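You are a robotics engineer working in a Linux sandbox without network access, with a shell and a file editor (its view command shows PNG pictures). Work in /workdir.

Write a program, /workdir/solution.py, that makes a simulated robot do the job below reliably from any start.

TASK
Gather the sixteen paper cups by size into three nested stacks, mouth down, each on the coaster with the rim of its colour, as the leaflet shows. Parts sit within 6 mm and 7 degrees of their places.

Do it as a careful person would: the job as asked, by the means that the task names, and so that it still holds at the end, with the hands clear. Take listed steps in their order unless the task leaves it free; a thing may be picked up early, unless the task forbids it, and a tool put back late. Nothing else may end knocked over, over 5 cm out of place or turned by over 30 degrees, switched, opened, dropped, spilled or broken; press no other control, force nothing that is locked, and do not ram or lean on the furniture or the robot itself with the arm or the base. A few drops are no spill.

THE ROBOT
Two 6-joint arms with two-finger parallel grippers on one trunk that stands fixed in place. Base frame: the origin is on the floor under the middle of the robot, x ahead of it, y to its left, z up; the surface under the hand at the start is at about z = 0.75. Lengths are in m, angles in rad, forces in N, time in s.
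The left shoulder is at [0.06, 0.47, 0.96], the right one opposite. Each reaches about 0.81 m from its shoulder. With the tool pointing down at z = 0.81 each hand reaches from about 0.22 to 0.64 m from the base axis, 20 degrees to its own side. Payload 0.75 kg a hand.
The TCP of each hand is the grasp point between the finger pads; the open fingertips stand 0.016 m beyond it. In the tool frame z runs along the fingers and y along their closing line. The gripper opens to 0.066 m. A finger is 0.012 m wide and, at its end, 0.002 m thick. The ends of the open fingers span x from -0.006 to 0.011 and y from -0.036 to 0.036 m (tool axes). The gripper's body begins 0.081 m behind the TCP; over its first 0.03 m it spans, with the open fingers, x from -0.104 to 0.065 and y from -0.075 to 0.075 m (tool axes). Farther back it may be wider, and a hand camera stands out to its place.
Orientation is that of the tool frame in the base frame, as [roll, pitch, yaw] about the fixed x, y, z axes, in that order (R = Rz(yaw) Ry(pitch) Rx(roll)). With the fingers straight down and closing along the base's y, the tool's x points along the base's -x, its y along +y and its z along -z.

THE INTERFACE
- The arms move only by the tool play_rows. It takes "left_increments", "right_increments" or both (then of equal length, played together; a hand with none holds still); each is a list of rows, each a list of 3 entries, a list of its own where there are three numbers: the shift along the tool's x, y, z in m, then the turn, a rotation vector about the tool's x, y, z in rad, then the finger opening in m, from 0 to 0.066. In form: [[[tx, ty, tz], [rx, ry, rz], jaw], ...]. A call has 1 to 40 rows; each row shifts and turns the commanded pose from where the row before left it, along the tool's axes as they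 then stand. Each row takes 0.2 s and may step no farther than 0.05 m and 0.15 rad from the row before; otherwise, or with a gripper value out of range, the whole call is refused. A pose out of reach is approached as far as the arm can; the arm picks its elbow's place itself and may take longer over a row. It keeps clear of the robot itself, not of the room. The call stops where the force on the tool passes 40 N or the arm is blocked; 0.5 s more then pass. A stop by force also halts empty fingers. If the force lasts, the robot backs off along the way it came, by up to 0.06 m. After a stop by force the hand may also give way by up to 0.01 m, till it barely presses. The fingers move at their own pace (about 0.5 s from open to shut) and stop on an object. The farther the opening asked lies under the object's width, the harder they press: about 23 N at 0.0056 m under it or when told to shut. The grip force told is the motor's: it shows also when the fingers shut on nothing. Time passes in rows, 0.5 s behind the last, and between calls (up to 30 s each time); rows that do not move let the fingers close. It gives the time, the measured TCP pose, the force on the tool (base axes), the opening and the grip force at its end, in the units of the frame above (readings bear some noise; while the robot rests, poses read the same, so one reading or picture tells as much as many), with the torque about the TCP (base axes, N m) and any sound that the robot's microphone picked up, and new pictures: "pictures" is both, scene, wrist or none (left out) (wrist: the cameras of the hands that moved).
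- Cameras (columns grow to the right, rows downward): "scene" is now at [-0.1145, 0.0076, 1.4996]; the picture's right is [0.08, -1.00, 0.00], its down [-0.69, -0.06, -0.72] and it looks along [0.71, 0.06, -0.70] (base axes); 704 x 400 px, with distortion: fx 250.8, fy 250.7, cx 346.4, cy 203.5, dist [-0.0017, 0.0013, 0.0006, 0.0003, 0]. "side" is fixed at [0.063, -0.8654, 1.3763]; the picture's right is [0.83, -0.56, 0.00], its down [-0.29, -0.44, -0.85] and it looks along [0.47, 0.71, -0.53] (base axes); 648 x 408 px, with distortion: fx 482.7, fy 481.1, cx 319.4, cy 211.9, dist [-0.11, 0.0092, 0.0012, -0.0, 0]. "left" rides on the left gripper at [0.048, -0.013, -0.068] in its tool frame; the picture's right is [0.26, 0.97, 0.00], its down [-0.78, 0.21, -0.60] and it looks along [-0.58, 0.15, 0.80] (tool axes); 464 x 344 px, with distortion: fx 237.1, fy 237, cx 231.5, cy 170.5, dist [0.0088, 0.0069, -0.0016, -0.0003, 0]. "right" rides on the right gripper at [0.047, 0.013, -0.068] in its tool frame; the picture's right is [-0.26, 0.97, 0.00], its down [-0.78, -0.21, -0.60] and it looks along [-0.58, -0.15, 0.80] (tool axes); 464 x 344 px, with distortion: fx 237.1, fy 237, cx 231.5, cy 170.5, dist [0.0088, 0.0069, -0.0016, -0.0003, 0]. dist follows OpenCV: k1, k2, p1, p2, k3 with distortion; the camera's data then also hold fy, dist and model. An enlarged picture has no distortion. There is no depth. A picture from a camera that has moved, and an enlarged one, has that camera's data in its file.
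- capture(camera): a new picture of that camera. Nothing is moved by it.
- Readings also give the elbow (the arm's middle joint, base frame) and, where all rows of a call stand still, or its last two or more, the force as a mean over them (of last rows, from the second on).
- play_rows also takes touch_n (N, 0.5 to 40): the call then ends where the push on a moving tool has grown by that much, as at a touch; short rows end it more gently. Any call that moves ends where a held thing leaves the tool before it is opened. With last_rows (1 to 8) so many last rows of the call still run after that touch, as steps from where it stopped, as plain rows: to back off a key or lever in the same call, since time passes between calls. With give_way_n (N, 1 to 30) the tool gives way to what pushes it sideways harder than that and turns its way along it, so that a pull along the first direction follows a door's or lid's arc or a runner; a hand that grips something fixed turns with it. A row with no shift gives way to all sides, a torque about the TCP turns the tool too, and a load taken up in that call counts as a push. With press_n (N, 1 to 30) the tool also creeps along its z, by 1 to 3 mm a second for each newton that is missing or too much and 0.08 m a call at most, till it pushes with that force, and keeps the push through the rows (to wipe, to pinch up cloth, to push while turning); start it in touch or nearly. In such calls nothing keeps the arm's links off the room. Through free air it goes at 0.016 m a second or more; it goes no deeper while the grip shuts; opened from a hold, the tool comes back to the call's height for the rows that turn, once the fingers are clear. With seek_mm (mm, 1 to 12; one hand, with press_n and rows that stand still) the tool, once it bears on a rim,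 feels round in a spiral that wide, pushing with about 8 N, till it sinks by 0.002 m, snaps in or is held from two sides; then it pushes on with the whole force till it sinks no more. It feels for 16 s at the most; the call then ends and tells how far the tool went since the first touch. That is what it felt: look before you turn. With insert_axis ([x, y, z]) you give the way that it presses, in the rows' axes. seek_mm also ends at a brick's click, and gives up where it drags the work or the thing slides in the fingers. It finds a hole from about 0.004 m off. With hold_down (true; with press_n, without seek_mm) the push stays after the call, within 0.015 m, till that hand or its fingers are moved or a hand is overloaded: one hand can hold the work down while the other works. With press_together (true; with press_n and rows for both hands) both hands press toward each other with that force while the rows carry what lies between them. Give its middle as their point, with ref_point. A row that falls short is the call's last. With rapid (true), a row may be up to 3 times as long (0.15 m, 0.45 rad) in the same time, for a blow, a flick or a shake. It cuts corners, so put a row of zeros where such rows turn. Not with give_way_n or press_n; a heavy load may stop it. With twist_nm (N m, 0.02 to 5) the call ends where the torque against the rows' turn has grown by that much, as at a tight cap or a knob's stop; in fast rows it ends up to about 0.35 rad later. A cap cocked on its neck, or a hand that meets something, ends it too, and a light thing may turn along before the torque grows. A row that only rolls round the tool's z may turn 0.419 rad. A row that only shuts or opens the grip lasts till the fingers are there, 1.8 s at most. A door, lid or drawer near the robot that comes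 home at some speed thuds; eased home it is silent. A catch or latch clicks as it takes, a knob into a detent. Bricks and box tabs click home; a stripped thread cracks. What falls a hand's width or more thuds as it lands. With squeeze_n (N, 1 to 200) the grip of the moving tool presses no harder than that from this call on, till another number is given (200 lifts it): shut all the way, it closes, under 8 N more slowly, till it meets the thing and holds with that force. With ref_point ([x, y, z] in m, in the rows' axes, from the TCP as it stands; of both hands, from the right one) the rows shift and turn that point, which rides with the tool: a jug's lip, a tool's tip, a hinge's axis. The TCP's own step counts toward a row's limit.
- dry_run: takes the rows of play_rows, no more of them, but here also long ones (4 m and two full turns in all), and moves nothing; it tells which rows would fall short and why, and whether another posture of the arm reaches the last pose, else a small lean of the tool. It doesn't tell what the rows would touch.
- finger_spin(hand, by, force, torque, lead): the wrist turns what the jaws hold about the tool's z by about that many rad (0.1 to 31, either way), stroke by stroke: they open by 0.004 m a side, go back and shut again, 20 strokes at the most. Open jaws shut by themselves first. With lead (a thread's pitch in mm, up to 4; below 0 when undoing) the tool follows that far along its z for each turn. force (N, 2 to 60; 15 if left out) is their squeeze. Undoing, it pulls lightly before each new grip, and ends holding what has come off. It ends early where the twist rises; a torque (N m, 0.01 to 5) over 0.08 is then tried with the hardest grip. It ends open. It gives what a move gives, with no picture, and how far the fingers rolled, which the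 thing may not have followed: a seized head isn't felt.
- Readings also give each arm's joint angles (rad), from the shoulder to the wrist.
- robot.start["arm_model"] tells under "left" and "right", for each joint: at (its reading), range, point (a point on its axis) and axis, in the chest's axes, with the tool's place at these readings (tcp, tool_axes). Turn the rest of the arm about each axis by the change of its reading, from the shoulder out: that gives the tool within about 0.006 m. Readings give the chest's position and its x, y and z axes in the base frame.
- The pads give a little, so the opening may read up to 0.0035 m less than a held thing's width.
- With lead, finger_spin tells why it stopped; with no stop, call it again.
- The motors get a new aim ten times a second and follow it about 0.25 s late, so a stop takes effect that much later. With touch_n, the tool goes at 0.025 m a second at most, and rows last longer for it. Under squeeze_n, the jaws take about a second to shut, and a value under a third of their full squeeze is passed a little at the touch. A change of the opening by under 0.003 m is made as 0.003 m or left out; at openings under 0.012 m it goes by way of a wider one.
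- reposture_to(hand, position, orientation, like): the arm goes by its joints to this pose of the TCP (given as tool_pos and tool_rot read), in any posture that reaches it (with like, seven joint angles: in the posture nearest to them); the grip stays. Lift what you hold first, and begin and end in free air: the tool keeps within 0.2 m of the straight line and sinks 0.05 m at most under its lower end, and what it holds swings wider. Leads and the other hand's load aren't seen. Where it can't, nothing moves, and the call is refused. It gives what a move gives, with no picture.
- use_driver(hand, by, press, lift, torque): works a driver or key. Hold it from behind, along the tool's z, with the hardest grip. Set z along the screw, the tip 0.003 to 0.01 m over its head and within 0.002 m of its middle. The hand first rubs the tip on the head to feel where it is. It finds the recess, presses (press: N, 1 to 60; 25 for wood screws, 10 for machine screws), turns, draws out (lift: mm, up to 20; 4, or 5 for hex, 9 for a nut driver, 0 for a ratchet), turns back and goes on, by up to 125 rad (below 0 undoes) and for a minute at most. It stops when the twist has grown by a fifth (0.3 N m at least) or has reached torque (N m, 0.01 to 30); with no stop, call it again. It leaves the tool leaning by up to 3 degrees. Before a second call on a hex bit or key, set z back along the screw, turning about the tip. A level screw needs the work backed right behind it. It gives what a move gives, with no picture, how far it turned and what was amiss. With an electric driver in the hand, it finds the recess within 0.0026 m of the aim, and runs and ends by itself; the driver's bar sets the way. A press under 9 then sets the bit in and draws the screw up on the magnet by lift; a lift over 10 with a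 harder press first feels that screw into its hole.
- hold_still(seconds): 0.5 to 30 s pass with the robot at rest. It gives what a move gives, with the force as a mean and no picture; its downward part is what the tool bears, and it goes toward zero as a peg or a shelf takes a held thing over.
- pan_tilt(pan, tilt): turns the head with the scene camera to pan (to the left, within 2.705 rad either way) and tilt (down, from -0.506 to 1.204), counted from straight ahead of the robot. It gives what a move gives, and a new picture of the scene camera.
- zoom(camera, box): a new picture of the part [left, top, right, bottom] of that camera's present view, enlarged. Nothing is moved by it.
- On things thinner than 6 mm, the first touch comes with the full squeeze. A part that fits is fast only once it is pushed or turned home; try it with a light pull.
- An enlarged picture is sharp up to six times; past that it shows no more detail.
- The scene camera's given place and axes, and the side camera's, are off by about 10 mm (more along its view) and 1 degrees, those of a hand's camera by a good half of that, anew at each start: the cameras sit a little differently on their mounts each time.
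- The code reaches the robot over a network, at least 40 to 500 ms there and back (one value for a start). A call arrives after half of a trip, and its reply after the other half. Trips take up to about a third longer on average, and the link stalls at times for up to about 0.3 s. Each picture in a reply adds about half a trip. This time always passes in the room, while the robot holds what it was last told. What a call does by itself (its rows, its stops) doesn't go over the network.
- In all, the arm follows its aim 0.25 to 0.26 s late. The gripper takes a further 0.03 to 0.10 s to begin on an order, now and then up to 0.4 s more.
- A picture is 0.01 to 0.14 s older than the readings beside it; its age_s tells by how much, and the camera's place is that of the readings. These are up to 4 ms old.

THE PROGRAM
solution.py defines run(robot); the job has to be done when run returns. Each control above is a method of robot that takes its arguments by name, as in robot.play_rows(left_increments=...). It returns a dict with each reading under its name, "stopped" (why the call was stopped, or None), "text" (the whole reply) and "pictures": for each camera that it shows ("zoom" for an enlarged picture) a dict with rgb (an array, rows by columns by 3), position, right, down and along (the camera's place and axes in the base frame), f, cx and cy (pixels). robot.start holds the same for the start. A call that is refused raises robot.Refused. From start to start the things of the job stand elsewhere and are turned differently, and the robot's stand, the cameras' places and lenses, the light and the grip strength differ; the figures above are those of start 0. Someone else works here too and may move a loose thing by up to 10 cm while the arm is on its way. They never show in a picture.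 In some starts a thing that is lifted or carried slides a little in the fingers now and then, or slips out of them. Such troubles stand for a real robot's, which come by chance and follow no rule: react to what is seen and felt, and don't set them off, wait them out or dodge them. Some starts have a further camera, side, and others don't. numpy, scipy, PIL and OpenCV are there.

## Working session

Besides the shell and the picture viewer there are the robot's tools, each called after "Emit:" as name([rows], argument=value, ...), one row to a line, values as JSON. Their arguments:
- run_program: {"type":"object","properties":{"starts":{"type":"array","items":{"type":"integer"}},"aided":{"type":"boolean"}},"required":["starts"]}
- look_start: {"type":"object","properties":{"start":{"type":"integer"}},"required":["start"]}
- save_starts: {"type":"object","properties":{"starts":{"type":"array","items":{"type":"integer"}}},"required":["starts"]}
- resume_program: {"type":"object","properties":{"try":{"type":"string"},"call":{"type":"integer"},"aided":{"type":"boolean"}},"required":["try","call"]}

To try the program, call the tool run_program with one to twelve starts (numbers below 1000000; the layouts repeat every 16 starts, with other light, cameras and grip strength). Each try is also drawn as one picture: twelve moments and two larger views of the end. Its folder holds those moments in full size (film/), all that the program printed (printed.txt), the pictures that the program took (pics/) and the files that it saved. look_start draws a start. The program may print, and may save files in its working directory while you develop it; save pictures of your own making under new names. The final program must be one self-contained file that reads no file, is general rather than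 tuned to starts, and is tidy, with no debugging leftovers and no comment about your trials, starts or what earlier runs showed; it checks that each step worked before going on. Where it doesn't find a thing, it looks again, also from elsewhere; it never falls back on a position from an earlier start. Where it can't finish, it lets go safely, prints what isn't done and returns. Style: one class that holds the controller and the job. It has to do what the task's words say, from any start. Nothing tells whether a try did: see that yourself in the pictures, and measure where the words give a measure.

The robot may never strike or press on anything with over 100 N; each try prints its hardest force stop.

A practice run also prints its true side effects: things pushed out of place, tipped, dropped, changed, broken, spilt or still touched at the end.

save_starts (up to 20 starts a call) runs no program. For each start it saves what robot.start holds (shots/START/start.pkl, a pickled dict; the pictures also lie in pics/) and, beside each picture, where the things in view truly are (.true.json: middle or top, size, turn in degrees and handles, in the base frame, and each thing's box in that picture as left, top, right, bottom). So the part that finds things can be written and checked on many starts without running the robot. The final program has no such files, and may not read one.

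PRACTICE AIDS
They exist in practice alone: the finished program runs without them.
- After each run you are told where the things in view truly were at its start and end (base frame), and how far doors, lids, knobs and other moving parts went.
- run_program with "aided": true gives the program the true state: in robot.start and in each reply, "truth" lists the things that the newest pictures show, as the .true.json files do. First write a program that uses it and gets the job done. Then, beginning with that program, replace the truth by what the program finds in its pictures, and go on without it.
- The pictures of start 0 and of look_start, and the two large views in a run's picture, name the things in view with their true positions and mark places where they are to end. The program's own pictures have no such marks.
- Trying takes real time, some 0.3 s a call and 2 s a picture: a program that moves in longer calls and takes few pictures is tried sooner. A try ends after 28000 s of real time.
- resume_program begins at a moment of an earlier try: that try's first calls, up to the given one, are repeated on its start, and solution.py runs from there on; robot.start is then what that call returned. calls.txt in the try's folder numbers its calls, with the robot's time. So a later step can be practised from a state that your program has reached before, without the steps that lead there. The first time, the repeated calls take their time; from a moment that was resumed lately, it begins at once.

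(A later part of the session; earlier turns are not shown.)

```bash
cd /workdir && cat dev/rec.py dev/quiet.py dev/faults.py dev/stress.py dev/lib.py dev/v.py dev/brief.sh; ls runs | tail -20
```

```text
import pickle, time, traceback, os
np.set_printoptions(precision=4, suppress=True, linewidth=200)
def plain(o):
    if isinstance(o,Data):
        d={k:plain(v) for k,v in vars(o).items() if k not in ('colour',)}
        if 'rgb' in d: d['rgb']=np.clip(d['rgb']+0.5,0,255).astype('u1'); d['covered']=d['covered'].astype('u1')
        return Data(**d)
    if isinstance(o,list): return [plain(x) for x in o]
    if isinstance(o,dict): return {k:plain(v) for k,v in o.items()}
    return o
def dump(S,name='state.pkl'):
    pickle.dump(plain({k:v for k,v in vars(S).items() if k not in ('robot','reply') and not callable(v)}),open(name,'wb'))
def draw(S,view,cups,k=1.5,label=True,edges=()):
    im=cv2.resize(np.clip(view.rgb[...,::-1],0,255).astype('u1'),None,fx=k,fy=k,interpolation=cv2.INTER_CUBIC)
    for e in [S.visible(view,c,cups) for c in cups]+list(edges):
        if len(e.points):
            for p in S.project(view,e.points): cv2.circle(im,tuple(int(round(v*16)) for v in (p+0.5)*k-0.5),14,(0,0,255),-1,cv2.LINE_AA,4)
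    return im
NOTES=[0]
def pack(v):
    v=plain(v); v.rgb=cv2.imencode('.jpg',v.rgb,[cv2.IMWRITE_JPEG_QUALITY,97,cv2.IMWRITE_JPEG_SAMPLING_FACTOR,cv2.IMWRITE_JPEG_SAMPLING_FACTOR_444])[1]; v.covered=cv2.imencode('.png',v.covered)[1]; return v
def note(S,tag,views,**k):
    NOTES[0]+=1; n=NOTES[0]
    with open('notes.pkl','ab') as f:
        pickle.dump(Data(n=n,tag=tag,views=[pack(v) for v in views],others=plain(S.all_cups()),tray=S.tray,tools=[S.true_pose(a) for a in S.arms],
                     widths=[S.reply[a.name+'_gripper_width'] for a in S.arms],**plain(k)),f)
    t=f'   #{n} t={S.reply["time"]:.0f} {tag}'
    if 'seen' in k: t+=f" d={1000*(k['seen'].end-k['cup'].end).round(4)} dyaw={np.degrees(k['seen'].yaw-k['cup'].yaw):.1f}"
    if 'pose' in k: t+=f" sq={k['cup'].squash:.2f} d={1000*(k['pose']-k['before'])[:3,3].round(4)} turn={np.degrees(gap(k['before'],k['pose'])[3:]).round(1)} slid={1000*k['slid']:.1f}"
    for key in ('fits','agreement','info'):
        if key in k: t+=f" {key}={np.round(k[key],2).tolist() if key!='info' else k[key]}"
    print(t)
CupStacker.note=note
def announce(S,m):
    g=GRASPS[m.choice%len(GRASPS)]
    print(f'{m.cup.kind} {m.cup.state} {m.cup.place.round(2)} {m.arm.name} lean {np.degrees(g[0]):.0f}/{g[1]*1000:.0f} cost {m.cost:.2f} ->','seat' if not m.target.loose else f'{m.target.state} {m.target.place.round(2)} {np.degrees(m.target.yaw):.0f}')
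    NOTES.append(0); dump(S,f'state{len(NOTES)-1:02d}.pkl') if False else None
CupStacker.announce=announce
def traced(name,show=lambda S,a,r:''):
    f=getattr(CupStacker,name)
    def g(S,*a,**k):
        print(f'  > {name}',*[x for x in a if isinstance(x,str)]); r=f(S,*a,**k); t=show(S,a,r)
        if t: print(f'  < {name}',t)
        return r
    setattr(CupStacker,name,g)
for name in ('inspect','straighten','unblock','search_tray','peek'): traced(name)

traced('destination',lambda S,a,r:f'{not r.loose} {r.state} {r.place}')
_fm=CupStacker.find_missing
def find_missing(S,wide):
    before=list(S.loose); m=S.missing(); _fm(S,wide)
    if any(m.values()) and S.clutter is not None:
        new=[c for c in S.loose if not any(c is o for o in before)]
        S.note('find',[wide],info=f"missing {list(m.values())} found "+' '.join(f'{c.kind} {c.state} {c.place} {np.degrees(c.yaw):.0f} s={c.score:.2f}' for c in new))
CupStacker.find_missing=find_missing
_pr=CupStacker.prepare
def prepare(S,*x): _pr(S,*x); dump(S); print("prepared",S.missing(),[len(a.shots) for a in S.arms]); return True
CupStacker.prepare=prepare
_lc=CupStacker.look_closer
def look_closer(S,cup):
    r=_lc(S,cup); print(f'  < look_closer d={1000*(r.end-cup.end).round(4)} axis {cup.axis} -> {r.axis} floor {r.floor-TABLE:.4f}'); return r
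CupStacker.look_closer=look_closer
_at=CupStacker.attempt
def attempt(S,action,*a):
    def g(*a):
        try: return action(*a)
        except Trouble: raise
        except Exception: print('EXC',traceback.format_exc()); raise
    return _at(S,g,*a)
CupStacker.attempt=attempt

import builtins
def print(*a):
    with open('log.txt','a') as f: builtins.print(*a,file=f)

def inject(S,F):
    rng=F.rng; mode=int(rng.integers(4)); F.mode=mode; picks=[0]; when=int(rng.integers(2,18))
    if mode==0:
        pick=S.pick
        def p(move):
            pick(move); picks[0]+=not move.target.loose
            if picks[0]==when:
                picks[0]+=1; a=rng.uniform(0,2*np.pi); d=rng.uniform(0.02,0.06)*np.array([np.cos(a),np.sin(a)]); d[1]=abs(d[1])
                print('!! TRAY belief off by',d)
                S.tray=S.shifted(S.tray,np.r_[d,0,0.05,0])
                for k,st in S.stacks.items():
                    if st: S.set_stack(k,S.coaster(S.tray,k),len(st))
                vars(move.target).update(vars(S.seat(move.cup.kind)))
        S.pick=p
    if mode in (1,2):
        seat=S.seat; done=set()
        def s(kind):
            c=seat(kind)
            if not S.stacks[kind] and kind not in done:
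                a=hash(kind)%7; c=S.shifted(c,np.r_[(0.006 if mode==1 else 0.014)*np.array([np.cos(a),np.sin(a)]),0,0,0]); c.drop=0.006
            return c
        S.seat=s
        ms=S.measure_stack
        def m(kind,hand): done.add(kind); return ms(kind,hand)
        S.measure_stack=m
    if mode==3:
        fs=S.first_survey; n=[int(rng.integers(1,3))]
        def f(*a):
            r=fs(*a)
            if n[0]: n[0]-=1; raise Trouble('!! injected first look')
            return r
        S.first_survey=f

class Faulty:
    """Lets held cups fall now and then."""
    def __init__(s,robot,p):
        s.r=robot; s.p=p; s.S=None; s.left=None; s.was=None; s.count=0
        s.rng=np.random.default_rng(int(robot.start['pictures']['scene']['rgb'].astype('i8').sum())%2**31)
    def __getattr__(s,n): return getattr(s.r,n)
    def play_rows(s,**k):
        key=[x for x in k if x.endswith('_increments')][0]; rows=k[key]
        arm=[a for a in s.S.arms if key.startswith(a.name)][0]
        if arm.held is not s.was and arm.held:
            s.was=arm.held; s.left=int(s.rng.integers(4,62)) if s.rng.random()<s.p else None
        if arm.held and s.left is not None and len(rows)>3:
            if s.left<len(rows):
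                n=s.left; s.left=None; s.count+=1
                w=min(OPEN,s.S.reply[arm.name+'_gripper_width']+0.012)
                part=rows[:n]+[[r[0],r[1],w] for r in rows[n:n+2]]
                s.r.play_rows(**{key:part})
                s.r.play_rows(**{key:[[[0,0,0],[0,0,0],w]]*2})
                reply=dict(s.r.play_rows(**{key:[[[0,0,0],[0,0,0],0.0]]})); s.S.take(reply)
                c=s.S.held_cup(arm)
                print(f'!! DROP {arm.held.kind} at {c.end.round(3)} axis {c.axis.round(2)} t={reply["time"]:.0f} width {reply[arm.name+"_gripper_width"]}')
                reply['stopped']='injected slip'
                return reply
            s.left-=len(rows)
        return s.r.play_rows(**k)
def run(robot):
    F=Faulty(robot,P_DROP); S=F.S=CupStacker(F); t=time.time(); inject(S,F)
    try: S.work()
    except Exception: print(traceback.format_exc()); builtins.print('CRASH',traceback.format_exc()[-300:])
    S.note('end',[S.overview()]+S.closeups([S.tray])); dump(S,'end.pkl')
    builtins.print("END mode",F.mode,"drops",F.count,{k:(len(v),(1000*S.stack_error(k)[0]).round(1).tolist()) for k,v in S.stacks.items()},round(time.time()-t),'s')
import glob, pickle, time, sys
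sys.path.insert(0,'/workdir/dev')
from mont import mont
exec(''.join(open(f).read() for f in sorted(glob.glob('/workdir/src/*.py'))))
np.set_printoptions(precision=4, suppress=True, linewidth=170)
def blank():
    S=CupStacker.__new__(CupStacker); S.balance={}; return S
def draw(S,view,cups,k=1.5,label=True,edges=()):
    im=cv2.resize(np.clip(view.rgb[...,::-1],0,255).astype('u1'),None,fx=k,fy=k,interpolation=cv2.INTER_CUBIC)
    for e in [S.visible(view,c,cups) for c in cups]+list(edges):
        for p in S.project(view,e.points): cv2.circle(im,tuple(int(round(v*16)) for v in (p+0.5)*k-0.5),14,(0,0,255),-1,cv2.LINE_AA,4)
    for c in cups:
        if label: cv2.putText(im,f'{c.score:.2f}',tuple(int(v) for v in S.project(view,c.end if c.kind!='tray' else np.r_[c.place,0.75])*k-[15,-5]),0,0.45,(255,0,0),1)
    return im
def notes(run):
    out={}
    with open(f'/workdir/runs/{run}/notes.pkl','rb') as f:
        while True:
            try: n=pickle.load(f)
            except EOFError: break
            out[n.n]=n
    return out
def unpack(S,v):
    """Rebuild a logged view."""
    rgb=cv2.imdecode(v.rgb,1).astype(np.float32)
    blur=cv2.GaussianBlur; cv2.GaussianBlur=lambda a,*k: a
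    S.balance[v.name]=np.ones(3,np.float32)
    w=S.develop(v.name,dict(rgb=rgb,right=v.pose[:3,0],down=v.pose[:3,1],along=v.pose[:3,2],position=v.pose[:3,3],f=v.f[0],fy=v.f[1],cx=v.centre[0],cy=v.centre[1],dist=v.dist))
    cv2.GaussianBlur=blur
    w.covered=cv2.imdecode(v.covered,0).astype(np.float32)
    return w
def state(run,name='state.pkl'):
    S=blank(); S.__dict__.update(pickle.load(open(f'/workdir/runs/{run}/{name}','rb'))); S.note=lambda *a,**k:None; return S
def show(S,v,cup,others,k=1.3,text=''):
    im=cv2.resize(np.clip(v.rgb[...,::-1],0,255).astype('u1'),None,fx=k,fy=k,interpolation=cv2.INTER_CUBIC)
    if cup is not None:
        others=[o for o in others if length(o.end-cup.end)>0.02 or o.kind!=cup.kind or cup.state=='held']
        e=S.visible(v,cup,others)
        if len(e.points):
            m=S.match(v,e,2.5)
            for p,w,er in zip(S.project(v,e.points),m.weight,m.error):
                cv2.circle(im,tuple(int(round(x*16)) for x in (p+0.5)*k-0.5),20,(0,255,0) if w>0.5 and abs(er)<1.3 else (0,0,255),-1,cv2.LINE_AA,4)
    cv2.putText(im,text,(4,16),0,0.55,(255,255,0),1,cv2.LINE_AA)
    return im
exec(open('/workdir/dev/lib.py').read())
ims=[]
for a in sys.argv[1:]:
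    run,ns=a.split(':'); N=notes(run); S=blank()
    for n in map(int,ns.split(',')):
        x=N[n]
        for v in x.views:
            v=unpack(S,v); c=getattr(x,'seen',getattr(x,'cup',None))
            ims.append(show(S,v,c,x.others,400/v.size[1],f'{run[-7:]} #{n} {x.tag}')[:, :700])
mont(ims,2 if len(ims)<=6 else 4,'pics/m.png',None if len(ims)<=6 else 480)
grep -v "^   #.*\(held\|sight\|stack d\)" runs/$1/log.txt | grep -v "down.*-> seat" | grep -v "injected slip\|prepared\|END\| end$\|> peek" | sed -E 's/ axis .* width/ w/; s/   #([0-9]+) t=[0-9]+ find info=missing/  F\1/; s/; the commanded pose.*//' | cut -c1-${2:-125}
016_start32
016_start33
016_start34
016_start35
016_start36
016_start37
016_start38
016_start39
017_start40
017_start41
017_start42
017_start43
017_start44
017_start45
017_start46
017_start47
017_start48
017_start49
017_start50
017_start51
```

```bash
cd /workdir && grep -n "stack" runs/017_start48/log.txt | cut -c1-220 | head -40; python dev/v.py 017_start48:97,98
```

```text
10:   #7 t=192 stack d=[ 2.2 -1.2 -0.4] dyaw=0.0 agreement=0.96 info=floor 0.0076 axis [-0.0025  0.0024 -1.    ] off [ 1.9 -0.9]
18:   #14 t=251 stack d=[ 0.5  0.4 -0.4] dyaw=0.0 agreement=0.97 info=floor 0.0156 axis [-0.0007  0.0013 -1.    ] off [0.9 0.1]
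29:   #20 t=317 stack d=[-2.5  0.  11. ] dyaw=0.0 agreement=0.76 info=floor 0.0270 axis [ 0.0042  0.0009 -1.    ] off [-1.6  0.4]
37:   #27 t=384 stack d=[ 0.3 -0.1 -0.2] dyaw=0.0 agreement=0.97 info=floor 0.0318 axis [ 0.0006 -0.0005 -1.    ] off [ 0.4 -0.1]
52:   #38 t=498 stack d=[ 0.5 -0.5 -0.3] dyaw=0.0 agreement=0.98 info=floor 0.0397 axis [-0.0006  0.0004 -1.    ] off [ 0.4 -0.5]
67:   #51 t=620 stack d=[ 0.6  0.9 -0.2] dyaw=0.0 agreement=0.9 info=floor 0.0478 axis [ 0.0027 -0.0002 -1.    ] off [0.8 0.9]
75:   #58 t=678 stack d=[-0.3 -1.8 -0.2] dyaw=0.0 agreement=0.99 info=floor 0.0078 axis [-0.0009 -0.0007 -1.    ] off [-0.4 -1.9]
90:   #69 t=783 stack d=[-0.7 -0.9  0.2] dyaw=0.0 agreement=0.99 info=floor 0.0162 axis [-0.0012 -0.0013 -1.    ] off [-0.8 -1.4]
118:   #89 t=1061 stack d=[-0.7  0.5  0.9] dyaw=0.0 agreement=0.99 info=floor 0.0249 axis [-0.0009 -0.0004 -1.    ] off [-0.7  0.5]
133:   #97 t=1177 stack d=[-0.8  0.1  0.8] dyaw=0.0 agreement=0.54 info=floor 0.0248 axis [-0.0012  0.0003 -1.    ] off [-0.7  0.4]
135:   #98 t=1188 stack d=[-1.8  0.3  1.9] dyaw=0.0 agreement=0.59 info=floor 0.0259 axis [ 0.0007  0.0004 -1.    ] off [-1.6  0.6]
166:   #106 t=1483 stack d=[ 1.  -0.2  0.8] dyaw=0.0 agreement=0.99 info=floor 0.0088 axis [-0.007  -0.0016 -1.    ] off [ 0.6 -0.3]
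187:   #114 t=1662 stack d=[-0.2  0.5  0.9] dyaw=0.0 agreement=0.97 info=floor 0.0169 axis [-0.0045 -0.0011 -1.    ] off [-0.5  0.5]
209:   #126 t=1773 stack d=[-0.1  0.1  0.9] dyaw=0.0 agreement=0.96 info=floor 0.0249 axis [-0.0093 -0.0019 -1.    ] off [-0.7 -0. ]
230:   #141 t=1916 stack d=[ 0.5 -0.3  1.1] dyaw=0.0 agreement=1.0 info=floor 0.0331 axis [ 0.0009 -0.0032 -1.    ] off [ 0.5 -0.5]
251:   #156 t=2081 stack d=[ 1.1 -0.4  0.6] dyaw=0.0 agreement=1.0 info=floor 0.0406 axis [-0.0007 -0.0004 -1.    ] off [ 1.1 -0.4]
258:Not done: the brown stack has 0 of 5 cups.
```

View /workdir/pics/m.png

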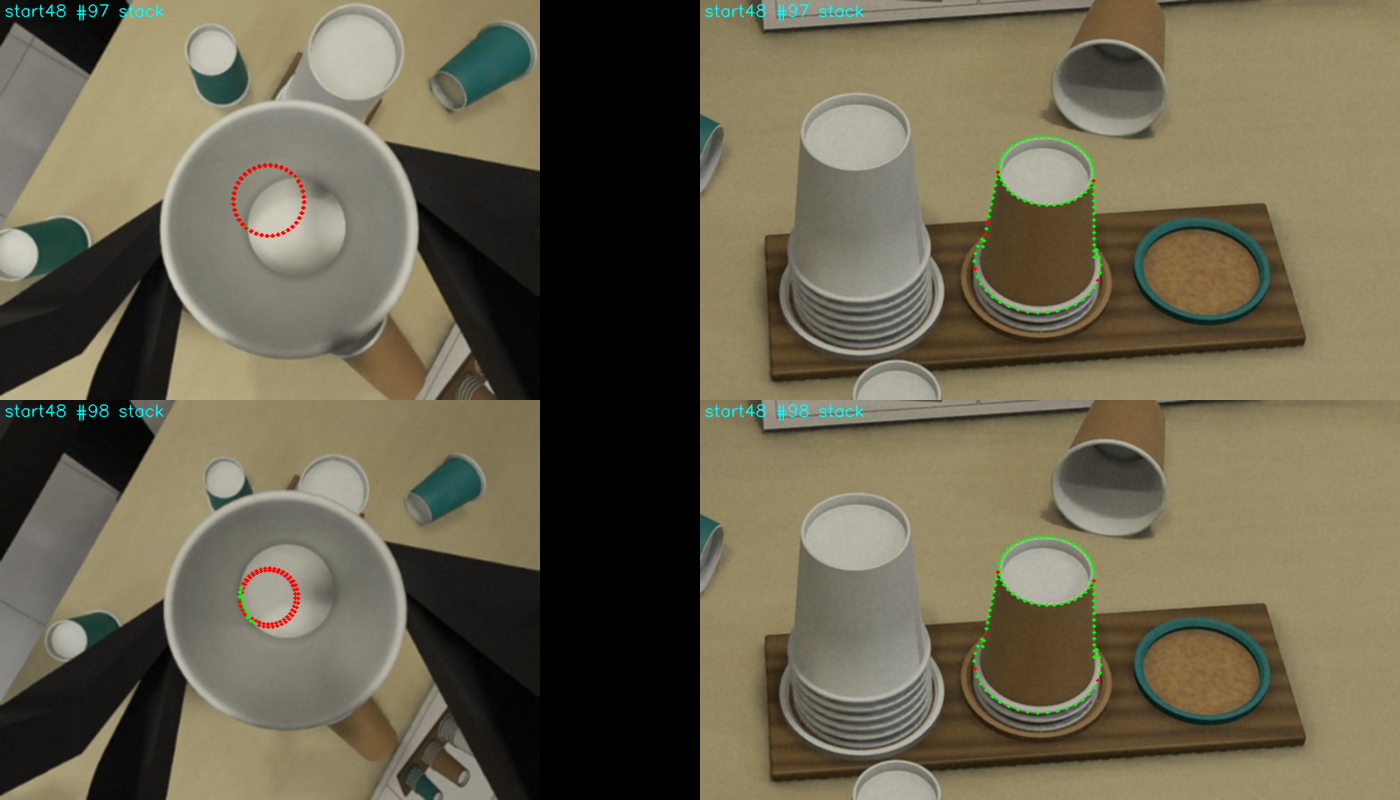

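```bash
cd /workdir && sed -n 118,166p runs/017_start48/log.txt | cut -c1-200; grep -n "agreement=0.[0-5].*floor" runs/017_start*/log.txt runs/016_start*/log.txt runs/015_start*/log.txt 2>/dev/null | cut -c1-200
```

```text
   #89 t=1061 stack d=[-0.7  0.5  0.9] dyaw=0.0 agreement=0.99 info=floor 0.0249 axis [-0.0009 -0.0004 -1.    ] off [-0.7  0.5]
brown up [ 0.51 -0.49] right lean -135/14 cost 4.08 -> side [ 0.53 -0.4 ] 300
   #90 t=1098 sight d=[-1.1  0.3  0.1] dyaw=0.0 fits=[0.85, 0.7, 0.85, 0.97, 0.62]
   #91 t=1102 sight d=[0.3 0.3 0.7] dyaw=0.0 fits=[1.0, 0.7, 1.0, 0.57, 0.57]
   #92 t=1110 held sq=0.96 d=[ 0.2  0.3 -1.6] turn=[-0.  -0.5 -0. ] slid=1.3 agreement=0.89 info=[-0.2  0.1  0.9]
!! DROP brown at [ 0.505 -0.491  0.819] axis [ 0.03 -0.02  1.  ] t=1114 width 0.0611
the right arm was stopped: injected slip
  > destination
  < destination False side [ 0.53 -0.4 ]
   #93 t=1143 held sq=1.00 d=[0. 0. 0.] turn=[0. 0. 0.] slid=0.0 agreement=-0.06 info=[-0.2  0.1  0.9]
   #94 t=1146 held sq=1.00 d=[0. 0. 0.] turn=[0. 0. 0.] slid=0.0 agreement=-0.04 info=[-0.2  0.1  0.9]
   #95 t=1152 held sq=1.00 d=[0. 0. 0.] turn=[0. 0. 0.] slid=0.0 agreement=-0.07 info=[-0.2  0.1  0.9]
   #96 t=1165 find info=missing [0, 1, 0] found 
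  > inspect brown
  > peek
   #97 t=1177 stack d=[-0.8  0.1  0.8] dyaw=0.0 agreement=0.54 info=floor 0.0248 axis [-0.0012  0.0003 -1.    ] off [-0.7  0.4]
  > peek
   #98 t=1188 stack d=[-1.8  0.3  1.9] dyaw=0.0 agreement=0.59 info=floor 0.0259 axis [ 0.0007  0.0004 -1.    ] off [-1.6  0.6]
  > peek
  > peek
  > peek
  > peek
  > peek
  > peek
  > peek
  > peek
  > peek
  > peek
   #99 t=1302 find info=missing [0, 4, 0] found brown down [ 0.4878 -0.1347] 0 s=0.76
  > peek
  > peek
  > peek
  > peek
  > peek
  > peek
  > peek
  > peek
  > peek
  > peek
  > peek
  < look_closer d=[-1.1  0.2  1. ] axis [-0.0023  0.0008 -1.    ] -> [-0.0025  0.     -1.    ] floor 0.0243
teal down [ 0.67 -0.47] right lean -15/14 cost 0.29 -> seat
   #100 t=1434 sight d=[-5.6  6.2  0.6] dyaw=0.0 fits=[0.87, 1.0, 0.87, 0.08, 0.9]
   #101 t=1441 sight d=[ 0.4 -0.5 -0.2] dyaw=0.0 fits=[0.87, 1.0, 0.87, 0.64, 0.65]
   #102 t=1454 held sq=0.94 d=[-1.3 -0.2  0.2] turn=[-0.2  0.3  0.1] slid=1.0 agreement=0.78 info=[-1.1 -0.5 -0.4]
   #103 t=1461 held sq=0.95 d=[-0.  -0.   0.1] turn=[-0.1  0.2  0. ] slid=0.2 agreement=0.9 info=[-0.6 -0.  -0. ]
   #104 t=1465 held sq=0.94 d=[ 0.1 -0.  -0.2] turn=[-0.1 -0.1  0. ] slid=0.2 agreement=0.95 info=[-0.5  0.2  0.1]
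   #105 t=1471 held sq=0.94 d=[ 0.1 -0.  -0.2] turn=[-0.  -0.1  0. ] slid=0.2 agreement=0.93 info=[-0.3  0.3  0.2]
   #106 t=1483 stack d=[ 1.  -0.2  0.8] dyaw=0.0 agreement=0.99 info=floor 0.0088 axis [-0.007  -0.0016 -1.    ] off [ 0.6 -0.3]
runs/017_start44/log.txt:10:   #7 t=220 stack d=[ -7.4 -11.4   1.3] dyaw=0.0 agreement=0.59 info=floor 0.0096 axis [ 0.0385  0.061  -0.9974] off [3.7 5.9]
runs/017_start44/log.txt:13:   #8 t=233 stack d=[-4.7 -6.3 28.3] dyaw=0.0 agreement=0.55 info=floor 0.0363 axis [ 0.0057 -0.0144 -0.9999] off [3.4 4.2]
runs/017_start44/log.txt:15:   #9 t=246 stack d=[-5.  -6.3 50. ] dyaw=0.0 agreement=0.53 info=floor 0.0580 axis [-0.0184 -0.0063 -0.9998] off [0.9 4.9]
runs/017_start44/log.txt:99:   #68 t=996 stack d=[-4.4 -1.4  3.6] dyaw=0.0 agreement=0.33 info=floor 0.0153 axis [ 0.0177  0.0663 -0.9976] off [-5.2  6.9]
runs/017_start47/log.txt:14:   #10 t=304 stack d=[  2.4 -11.7  68. ] dyaw=0.0 agreement=0.14 info=floor 0.0801 axis [-0.0043 -0.0259 -0.9997] off [  2.9 -19.1]
runs/017_start47/log.txt:17:   #11 t=319 stack d=[ 1.8 -5.2 -4.4] dyaw=0.0 agreement=0.2 info=floor 0.0077 axis [-0.0132 -0.034  -0.9993] off [  1.6 -13.4]
runs/017_start47/log.txt:19:   #12 t=334 stack d=[-0.1  0.4 -4.2] dyaw=0.0 agreement=0.36 info=floor 0.0080 axis [ 0.0129  0.0162 -0.9998] off [ 2.  -3.2]
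runs/017_start47/log.txt:152:   #113 t=1759 stack d=[-2.2  0.5  2.2] dyaw=0.0 agreement=0.55 info=floor 0.0342 axis [-0.0016 -0.     -1.    ] off [-2.3  0.1]
runs/017_start47/log.txt:154:   #114 t=1773 stack d=[-1.9  0.4  1.9] dyaw=0.0 agreement=0.54 info=floor 0.0339 axis [-0.002  -0.0001 -1.    ] off [-2. -0.]
runs/017_start48/log.txt:133:   #97 t=1177 stack d=[-0.8  0.1  0.8] dyaw=0.0 agreement=0.54 info=floor 0.0248 axis [-0.0012  0.0003 -1.    ] off [-0.7  0.4]
runs/017_start48/log.txt:135:   #98 t=1188 stack d=[-1.8  0.3  1.9] dyaw=0.0 agreement=0.59 info=floor 0.0259 axis [ 0.0007  0.0004 -1.    ] off [-1.6  0.6]
runs/017_start50/log.txt:24:   #15 t=283 stack d=[-7.9 -0.9 -5.2] dyaw=0.0 agreement=0.45 info=floor 0.0056 axis [ 0.0775 -0.0057 -0.997 ] off [-0.4 -0.8]
runs/017_start50/log.txt:125:   #78 t=977 stack d=[-0.2  2.8 -0.1] dyaw=0.0 agreement=0.52 info=floor 0.0122 axis [ 0.0208 -0.0274 -0.9994] off [-1.4 -2.8]
runs/017_start50/log.txt:128:   #79 t=988 stack d=[-0.5  1.   1.2] dyaw=0.0 agreement=0.57 info=floor 0.0134 axis [ 0.0112  0.0055 -0.9999] off [-2.5 -2.2]
runs/017_start50/log.txt:130:   #80 t=999 stack d=[-1.3  3.7  1.4] dyaw=0.0 agreement=0.59 info=floor 0.0137 axis [ 0.0196 -0.0323 -0.9993] off [-2.6 -2.4]
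runs/016_start33/log.txt:176:   #139 t=1468 stack d=[-5.   2.4 -2.7] dyaw=0.0 agreement=0.59 info=floor 0.0133 axis [-0.0051  0.0007 -1.    ] off [-5.3  2.5]
```

```bash
cd /workdir && for f in $(grep -l "left the tool\|has lost\|held thing" runs/*/log.txt runs/*/printed.txt 2>/dev/null); do echo "== $f"; grep -B4 "left the tool\|has lost\|held thing" $f | grep -v "sight\|injected" | cut -c1-170 | tail -12; done 2>/dev/null | head -120
```

```text
== runs/016_start29/log.txt
   #180 t=2549 held sq=0.94 d=[-0.1 -0.3  0.2] turn=[-0.1  0.1 -0.1] slid=0.5 agreement=0.6 info=[-0.3 -0.7 -0.5]
   #181 t=2556 held sq=0.94 d=[-0.   0.1  0.2] turn=[-0.1  0.1 -0.1] slid=0.2 agreement=0.66 info=[ 0.5 -1.2 -0.1]
!! DROP teal at [ 0.338 -0.026  0.805] axis [0.   0.99 0.16] t=2564 width 0.0429
the left arm was stopped: stopped in row 4 (left hand): the held thing left the tool; the commanded pose is now the measured one
== runs/016_start33/log.txt
white down [0.34 0.18] left lean -30/14 cost 0.75 -> seat
   #26 t=378 held sq=0.95 d=[-0.7  0.6 -0.7] turn=[-0.2 -0.6  0.1] slid=1.8 agreement=0.95 info=[1.5 1.5 0.3]
the left arm was stopped: stopped in row 18 (left hand): the held thing left the tool; the commanded pose is now the measured one
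--
teal side [ 0.34 -0.09] right lean -75/14 cost 1.42 -> seat
   #189 t=1936 held sq=0.94 d=[0.5 0.1 0.6] turn=[-0.   0.4  0.1] slid=0.7 agreement=0.91 info=[ 0.9 -0.1  0.6]
the right arm was stopped: stopped in row 29 (right hand): the held thing left the tool; the commanded pose is now the measured one
== runs/016_start34/log.txt
   #64 t=715 held sq=0.91 d=[ 2.1  0.3 -0.9] turn=[-0.   0.5  0.1] slid=2.9 agreement=0.92 info=[0. 0. 0.]
   #65 t=724 held sq=0.91 d=[ 0.3  0.  -0. ] turn=[-0.  -0.1  0.1] slid=0.3 agreement=1.0 info=[0. 0. 0.]
the right arm was stopped: stopped in row 6 (right hand): the held thing left the tool; the commanded pose is now the measured one
== runs/017_start40/log.txt
   #96 t=1373 held sq=0.96 d=[6.  1.9 2.2] turn=[0.2 0.7 0.4] slid=6.2 agreement=0.25 info=[-0.   1.2 -0.6]
the brown cup has shifted on the way down
  > destination
  < destination False side [ 0.42 -0.4 ]
the right arm was stopped: stopped in row 19 (right hand): the held thing left the tool; the commanded pose is now the measured one
== runs/017_start41/log.txt
   #10 t=227 held sq=0.92 d=[ 1.   0.2 -0.1] turn=[-0.  -0.5  0. ] slid=0.3 agreement=0.53 info=[ 1.2 -0.4  1.2]
   #11 t=233 held sq=0.96 d=[-0.1  0.   0.4] turn=[ 0.1  0.  -0. ] slid=0.4 agreement=0.55 info=[ 0.3 -1.4 -1.1]
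the right arm was stopped: stopped in row 3 (right hand): the held thing left the tool; the commanded pose is now the measured one
== runs/017_start42/log.txt
brown side [ 0.38 -0.09] right lean -75/14 cost 1.83 -> seat
   #75 t=885 held sq=0.92 d=[0.5 0.  0. ] turn=[-0.1 -1.   0.5] slid=1.5 agreement=0.88 info=[ 0.1 -0.3  0.1]
the right arm was stopped: stopped in row 29 (right hand): the held thing left the tool; the commanded pose is now the measured one
== runs/017_start45/log.txt
white down [ 0.62 -0.21] right lean -45/14 cost 0.87 -> seat
   #28 t=416 held sq=0.93 d=[ 0.   0.2 -1. ] turn=[-0.3 -0.3  0.3] slid=1.2 agreement=0.8 info=[0.4 0.3 0.8]
the right arm was stopped: stopped in row 21 (right hand): the held thing left the tool; the commanded pose is now the measured one
== runs/017_start46/log.txt
brown side [ 0.34 -0.19] right lean -75/14 cost 1.48 -> seat
   #75 t=840 held sq=0.92 d=[ 0.5  0.2 -0.4] turn=[-0.  -0.2  0. ] slid=0.5 agreement=0.55 info=[1.3 0.2 1.2]
the right arm was stopped: stopped in row 35 (right hand): the held thing left the tool; the commanded pose is now the measured one
== runs/017_start47/log.txt
brown side [ 0.56 -0.39] right lean 60/14 cost 1.02 -> seat
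   #105 t=1596 held sq=0.93 d=[-0.1  0.2  0. ] turn=[ 0.  -0.3  0. ] slid=0.4 agreement=0.73 info=[ 0.6 -0.1  0.7]
the right arm was stopped: stopped in row 29 (right hand): the held thing left the tool; the commanded pose is now the measured one
== runs/017_start49/log.txt
brown down [0.33 0.06] right lean -15/14 cost 0.29 -> seat
   #64 t=806 held sq=0.96 d=[-0.7  0.   0.6] turn=[-0.2 -0.   0. ] slid=0.9 agreement=0.93 info=[-0.3 -0.2  0.4]
the right arm was stopped: stopped in row 7 (right hand): the held thing left the tool; the commanded pose is now the measured one
== runs/015_start17/printed.txt
   #7 t=230 stack d=[ 0.4 -1.3 -0.5] dyaw=0.0 agreement=0.88 info=floor 0.0075 axis [ 0.001   0.0022 -1.    ] off [ 0.5 -1.1]
white down [ 0.31 -0.44] right lean -15/14 cost 0.60 -> seat
the right arm was stopped: stopped in row 7 (right hand): the held thing left the tool; the commanded pose is now the measured one
--
teal down [ 0.66 -0.46] right lean -30/14 cost 0.61 -> seat
   #119 t=1398 held sq=0.95 d=[-1.8 -0.5  0.5] turn=[-0.1 -0.4  0.1] slid=2.2 agreement=0.68 info=[ 0.8 -1.1  1.3]
the right arm was stopped: stopped in row 15 (right hand): the held thing left the tool; the commanded pose is now the measured one
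== runs/015_start19/printed.txt
teal side [0.34 0.09] right lean 60/14 cost 0.98 -> seat
   #140 t=1410 held sq=0.93 d=[-0.6  0.2 -0.9] turn=[-0.1 -0.9 -0.1] slid=2.0 agreement=0.88 info=[0.1 0.6 0.3]
the right arm was stopped: stopped in row 32 (right hand): the held thing left the tool; the commanded pose is now the measured one
```

```bash
cd /workdir && cat runs/01[0-5]_start*/log.txt runs/01[0-5]_start*/printed.txt 2>/dev/null | grep " held " | awk '{for(i=1;i<=NF;i++) if($i ~ /^slid=/){split($i,a,"="); if(a[2]>5) print}}' | cut -c1-150 | head -70
```

```text
   #5 t=176 held sq=0.96 d=[-3.  -0.2  3.8] turn=[ 0.2  6.7 -0.2] slid=5.8 agreement=0.88
   #58 t=594 held sq=0.91 d=[ 5.3 -0.4 -4.7] turn=[-0.  -0.6  0.1] slid=6.3 agreement=0.76
   #59 t=603 held sq=0.90 d=[-4.7  0.8  3.7] turn=[ 0.   0.  -0.1] slid=6.0 agreement=0.89
   #115 t=1117 held sq=0.94 d=[-4.1 -0.9  4.6] turn=[0.3 1.1 0.6] slid=5.9 agreement=0.55
   #186 t=1578 held sq=0.90 d=[-4.7  0.8 -2. ] turn=[-0.2 -2.8 -0.4] slid=7.7 agreement=0.53
   #10 t=273 held sq=0.89 d=[2.6 0.8 7.2] turn=[-0.1  0.6  0. ] slid=7.9 agreement=0.45 info=[-0.8  0.4 -1. ]
   #11 t=276 held sq=0.92 d=[ 2.8 -0.5 11. ] turn=[-0.3 -0.   0.1] slid=11.4 agreement=0.6 info=[-0.3  1.  -0.9]
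   #154 t=1583 held sq=0.94 d=[ 2.9 -0.1 -0.2] turn=[-0.1  3.1  0.3] slid=5.4 agreement=0.94 info=[ 0.3 -1.4  0.7]
   #73 t=1026 held sq=0.91 d=[-2.4  0.8 -8.3] turn=[-0.7 -2.9 -0.8] slid=5.5 agreement=0.87 info=[-1.1 -0.4  0.2]
   #67 t=734 held sq=0.89 d=[-12.5  -0.   -6.6] turn=[ 0.3 -0.5  0.3] slid=13.6 agreement=0.85 info=[-0.3 -0.2  0.1]
```

```bash
cd /workdir && bash dev/brief.sh 017_start43 130 | uniq -c | head -90
```

```text
      1   > search_tray
      1 !! DROP white at [0.474 0.117 0.91 ] w 0.0
      1 something has moved at [0.47 0.11]
      1   > destination
      1   < destination True down [0.4746 0.115 ]
      1 no room for the right hand
      1   > destination
      1   < destination False down [ 0.37 -0.41]
      1 the right arm was stopped: stopped in row 3 (right hand): the force on the tool passed its limit at 42 N (the readings are from af
      1   F36 [1, 0, 0] found white side [ 0.3785 -0.3639] 255 s=0.74
      1 white side [ 0.38 -0.36] right lean -75/7 cost 3.18 -> seat
      1 white side [ 0.34 -0.01] left lean 105/14 cost 3.74 -> side [0.37 0.31] 270
      1 white side [0.37 0.31] left lean -60/14 cost 1.09 -> seat
      1 the white cup is not where it was
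      1   F51 [1, 0, 0] found white side [0.3688 0.3114] 270 s=0.58
      1 white side [0.37 0.31] left lean 45/14 cost 1.14 -> seat
      1 !! DROP brown at [0.475 0.017 0.872] w 0.0
      1   > search_tray
      1   F63 [0, 2, 0] found brown side [ 0.6006 -0.0799] 196 s=0.90
      1   F71 [0, 1, 0] found 
      1   > inspect brown
      1   F80 [0, 1, 0] found 
      1   > inspect brown
      1 brown up [ 0.49 -0.31] right lean -135/14 cost 4.26 -> side [ 0.36 -0.28] 90
      1   F88 [0, 1, 0] found 
      1   > inspect brown
      1 brown side [ 0.36 -0.28] right lean -60/14 cost 1.21 -> seat
      1 the right arm was stopped: stopped in row 8 (right hand): the force on the tool passed its limit at 44 N (the readings are from af
      1   F92 [0, 2, 0] found brown side [ 0.3714 -0.2783] 88 s=0.87
      1   > inspect brown
      1 brown side [ 0.37 -0.28] right lean 60/14 cost 1.33 -> seat
      1 the right arm was stopped: stopped in row 3 (right hand): the force on the tool passed its limit at 41 N (the readings are from af
      1   F96 [0, 2, 0] found brown side [ 0.3742 -0.2777] 85 s=0.86
      1   > inspect brown
      1 brown side [ 0.37 -0.28] right lean -75/14 cost 1.38 -> seat
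      1   F105 [0, 1, 0] found 
      1   > inspect brown
      1 brown side [ 0.6  -0.08] right lean -135/14 cost 5.64 -> side [ 0.36 -0.28] 90
      1   F113 [0, 1, 0] found 
      1   > inspect brown
      1 brown side [ 0.36 -0.28] right lean -75/14 cost 1.29 -> seat
      1   F122 [0, 1, 0] found 
      1   > inspect brown
      1   > unblock brown
      1   F124 [0, 1, 0] found 
      1   > inspect brown
      1   F133 [0, 1, 0] found 
      1   > inspect brown
      1   F142 [0, 1, 0] found 
      1   > inspect brown
      1 !! TRAY belief off by [-0.0337  0.0035]
      1 something has moved at [0.45 0.1 ]
      1 !! DROP teal at [ 0.487 -0.294  1.023] w 0.0
      1   > search_tray
      1   F148 [0, 1, 1] found teal down [ 0.4747 -0.2437] 0 s=0.91
      1   > inspect brown
      1   F157 [0, 1, 0] found 
      1   > inspect brown
      1 teal down [0.48 0.35] left lean 0/14 cost 2.06 -> down [0.34 0.  ] 0
      1 !! DROP teal at [0.339 0.004 0.847] w 0.0004
      1   F163 [0, 1, 1] found teal down [0.3394 0.0014] 0 s=0.83
      1   > inspect brown
      1   F172 [0, 1, 0] found 
      1   > inspect brown
      1 teal side [0.6  0.22] left lean -105/14 cost 4.67 -> side [0.34 0.  ] 120
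      1   F180 [0, 1, 1] found teal side [0.3412 0.0012] 122 s=0.89
      1   > inspect brown
      1 teal side [0.34 0.  ] right lean 60/14 cost 1.09 -> seat
      1   F189 [0, 1, 0] found 
      1   > inspect brown
      1   F191 [0, 1, 0] found 
      1   > inspect brown
      1   > unblock brown
      1 Not done: the brown stack has 4 of 5 cups.
```

```bash
cd /workdir && bash dev/brief.sh 017_start50 130 | uniq -c | head -50; python dev/v.py 017_start50:78,80 017_start47:113
```

```text
      1   > search_tray
      1 !! DROP white at [ 0.473 -0.018  0.857] w 0.0574
      1   > destination
      1   < destination True down [ 0.4735 -0.0168]
      2   > straighten white
      1   > inspect white
      1 something has moved at [ 0.48 -0.03]
      1   > inspect white
      1   > destination
      1   < destination True down [ 0.4799 -0.0299]
      1 !! DROP white at [ 0.587 -0.048  1.019] w 0.0008
      1   F43 [1, 0, 0] found 
      1   > inspect white
      1 white side [ 0.34 -0.15] right lean 105/14 cost 3.74 -> side [ 0.33 -0.16] 150
      1   F51 [1, 0, 0] found 
      1 white side [ 0.33 -0.16] right lean -60/14 cost 1.03 -> seat
      1 !! DROP white at [ 0.439 -0.154  0.971] w 0.0
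      1   > search_tray
      1   F55 [2, 0, 0] found white up [ 0.453  -0.1102] 0 s=0.58
      1   < look_closer d=[ 0.7 -0.2 -0.8] axis [0.1672 0.0135 0.9858] -> [0.1669 0.0136 0.9859] floor 0.0138
      1 white up [ 0.45 -0.11] right lean 120/7 cost 5.13 -> side [ 0.33 -0.16] 120
      1 the white cup is not where it was
      1   > search_tray
      1   F58 [2, 0, 0] found white side [ 0.3729 -0.2104] 169 s=0.75
      1 white side [ 0.37 -0.21] right lean -75/14 cost 1.14 -> seat
      1   F66 [1, 0, 0] found 
      1   F67 [1, 0, 0] found 
      1   F75 [1, 0, 0] found white side [0.5931 0.0119] -3 s=0.86
      1   > straighten brown
      1   > inspect brown
      1   F81 [0, 1, 0] found brown down [ 0.4828 -0.1207] 0 s=0.65
      1   < look_closer d=[ 0.9 -0.1 -1. ] axis [-0.0192 -0.0706 -0.9973] -> [-0.0186 -0.0709 -0.9973] floor 0.0116
      1 brown down [0.59 0.19] left lean -15/14 cost 2.33 -> down [0.37 0.09] 0
      1 brown up [ 0.46 -0.48] right lean -135/14 cost 4.04 -> side [ 0.46 -0.4 ] 270
      1 brown side [ 0.46 -0.4 ] right lean -60/14 cost 1.01 -> seat
      1 brown side [ 0.62 -0.21] right lean -120/14 cost 4.27 -> side [ 0.54 -0.4 ] 270
      1 !! DROP brown at [ 0.541 -0.365  0.81 ] w 0.0483
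      1   > destination
      1   < destination False side [ 0.54 -0.4 ]
      1 the brown cup has shifted on the way down
      1   > destination
      1   < destination False side [ 0.54 -0.4 ]
      1 brown side [ 0.54 -0.4 ] right lean -60/14 cost 1.02 -> seat
      2   > straighten teal
      1 teal down [0.46 0.21] left lean -15/14 cost 2.23 -> down [ 0.37 -0.01] 0
      1 teal side [0.63 0.08] left lean -105/7 cost 8.42 -> side [0.35 0.09] 90
      1 teal side [0.35 0.09] right lean 60/14 cost 0.95 -> seat
      1 white side [0.59 0.01] left lean 75/7 cost 6.74 -> seat
      1 !! DROP white at [ 0.488 -0.018  1.024] w 0.0
      1   F195 [1, 0, 0] found 
```

View /workdir/pics/m.png

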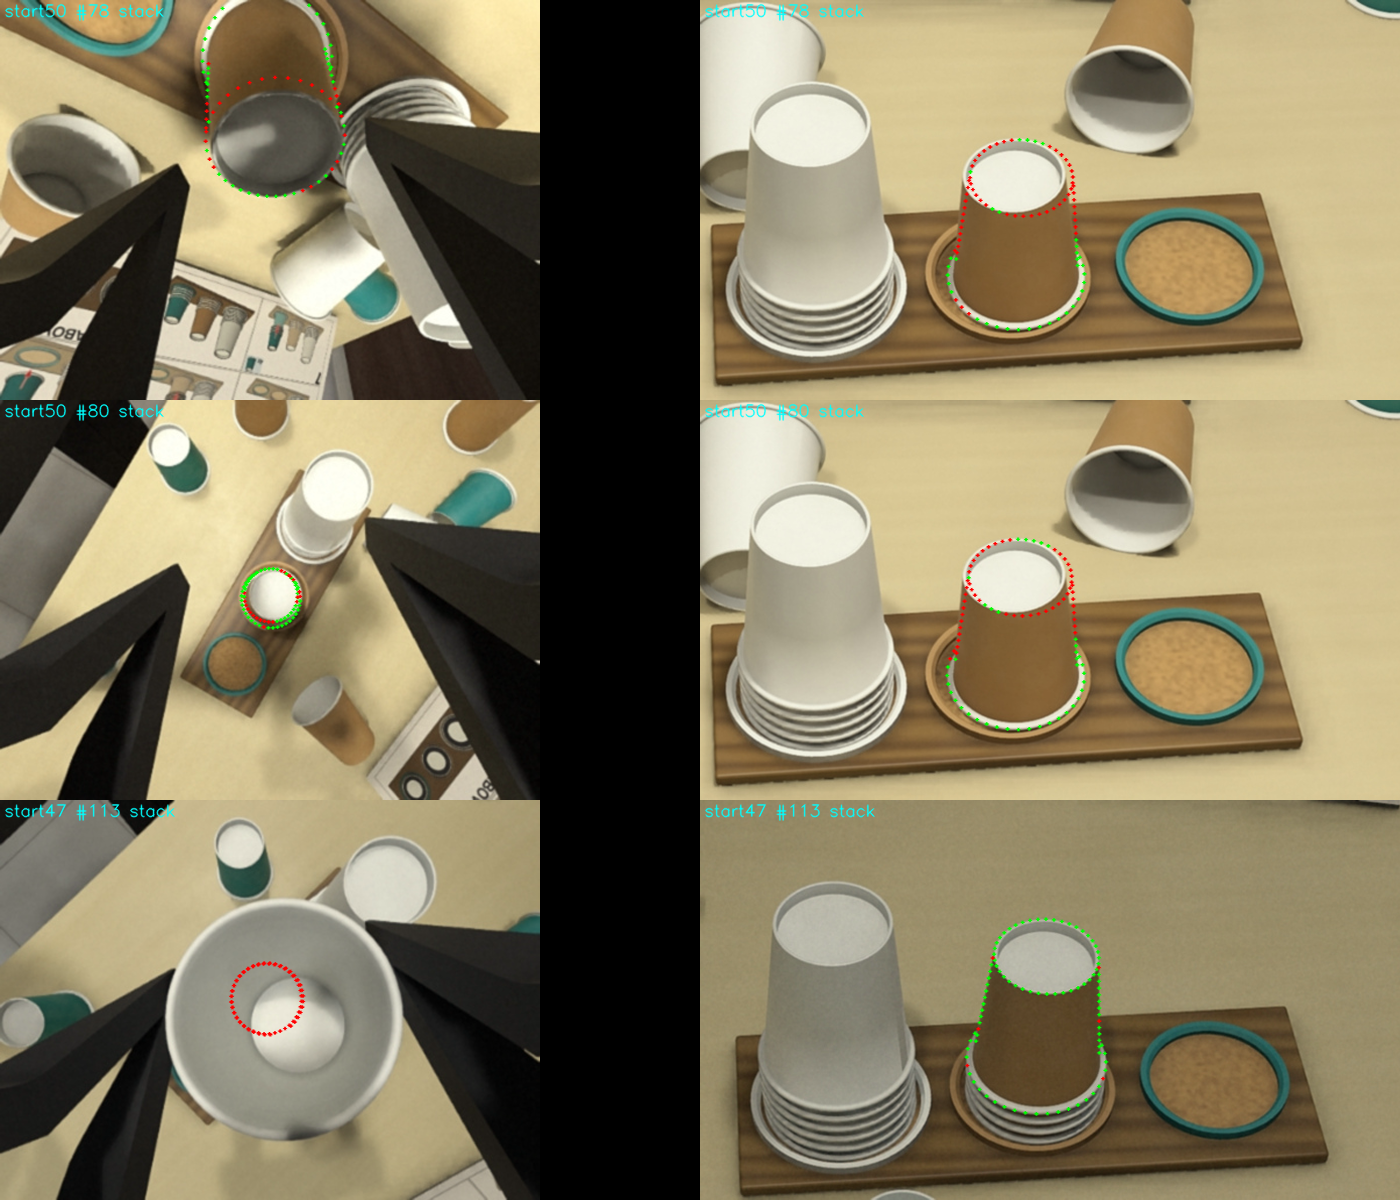

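```bash
cd /workdir && ls runs/017_start43 | head -20; grep -n -B6 -A2 "passed its limit" runs/017_start43/log.txt | cut -c1-330; grep -n "limit\|stopped" runs/017_start43/calls.txt | cut -c1-200 | head; grep -c "passed its limit" runs/01[4-7]*/log.txt runs/01[4-5]*/printed.txt 2>/dev/null | grep -v ":0"
```

```text
calls.txt
end.pkl
film
film.png
log.txt
notes.pkl
pics
printed.txt
solution.py
state.pkl
45-no room for the right hand
46-  > destination
47-  < destination False down [ 0.37 -0.41]
48-   #33 t=479 held sq=0.94 d=[ 8.5 -0.2 -7.1] turn=[  0.  -10.1  -0. ] slid=4.9 agreement=0.28 info=[ 0.9 -0.9  1.1]
49-   #34 t=488 held sq=0.99 d=[0. 0. 0.] turn=[0. 0. 0.] slid=0.0 agreement=-0.05 info=[ 0.9 -0.9  1.1]
50-   #35 t=495 held sq=1.00 d=[0. 0. 0.] turn=[0. 0. 0.] slid=0.0 agreement=-0.01 info=[ 0.9 -0.9  1.1]
51:the right arm was stopped: stopped in row 3 (right hand): the force on the tool passed its limit at 42 N (the readings are from after the stop); the commanded pose is now the measured one
52-   #36 t=511 find info=missing [1, 0, 0] found white side [ 0.3785 -0.3639] 255 s=0.74
53-white side [ 0.38 -0.36] right lean -75/7 cost 3.18 -> seat
--
157-  > peek
158-  > peek
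159-  > peek
160-brown side [ 0.36 -0.28] right lean -60/14 cost 1.21 -> seat
161-   #90 t=1466 sight d=[ 0.5 -0.9  0. ] dyaw=-0.3 fits=[0.95, 0.67, 0.95, 0.5, 1.0]
162-   #91 t=1474 sight d=[ 0.3  0.2 -0.3] dyaw=-0.2 fits=[0.94, 0.67, 0.94, 0.51, 0.93]
163:the right arm was stopped: stopped in row 8 (right hand): the force on the tool passed its limit at 44 N (the readings are from after the stop); the commanded pose is now the measured one
164-   #92 t=1486 find info=missing [0, 2, 0] found brown side [ 0.3714 -0.2783] 88 s=0.87
165-  > inspect brown
--
174-  > peek
175-  > peek
176-  > peek
177-brown side [ 0.37 -0.28] right lean 60/14 cost 1.33 -> seat
178-   #94 t=1600 sight d=[-0.2 -0.2 -0.1] dyaw=0.1 fits=[0.93, 1.0, 0.93, 0.92, 1.0]
179-   #95 t=1604 sight d=[-0.7 -0.3 -0. ] dyaw=0.1 fits=[0.95, 1.0, 0.94, 0.87, 0.92]
180:the right arm was stopped: stopped in row 3 (right hand): the force on the tool passed its limit at 41 N (the readings are from after the stop); the commanded pose is now the measured one
181-   #96 t=1617 find info=missing [0, 2, 0] found brown side [ 0.3742 -0.2777] 85 s=0.86
182-  > inspect brown
runs/017_start43/log.txt:3
```

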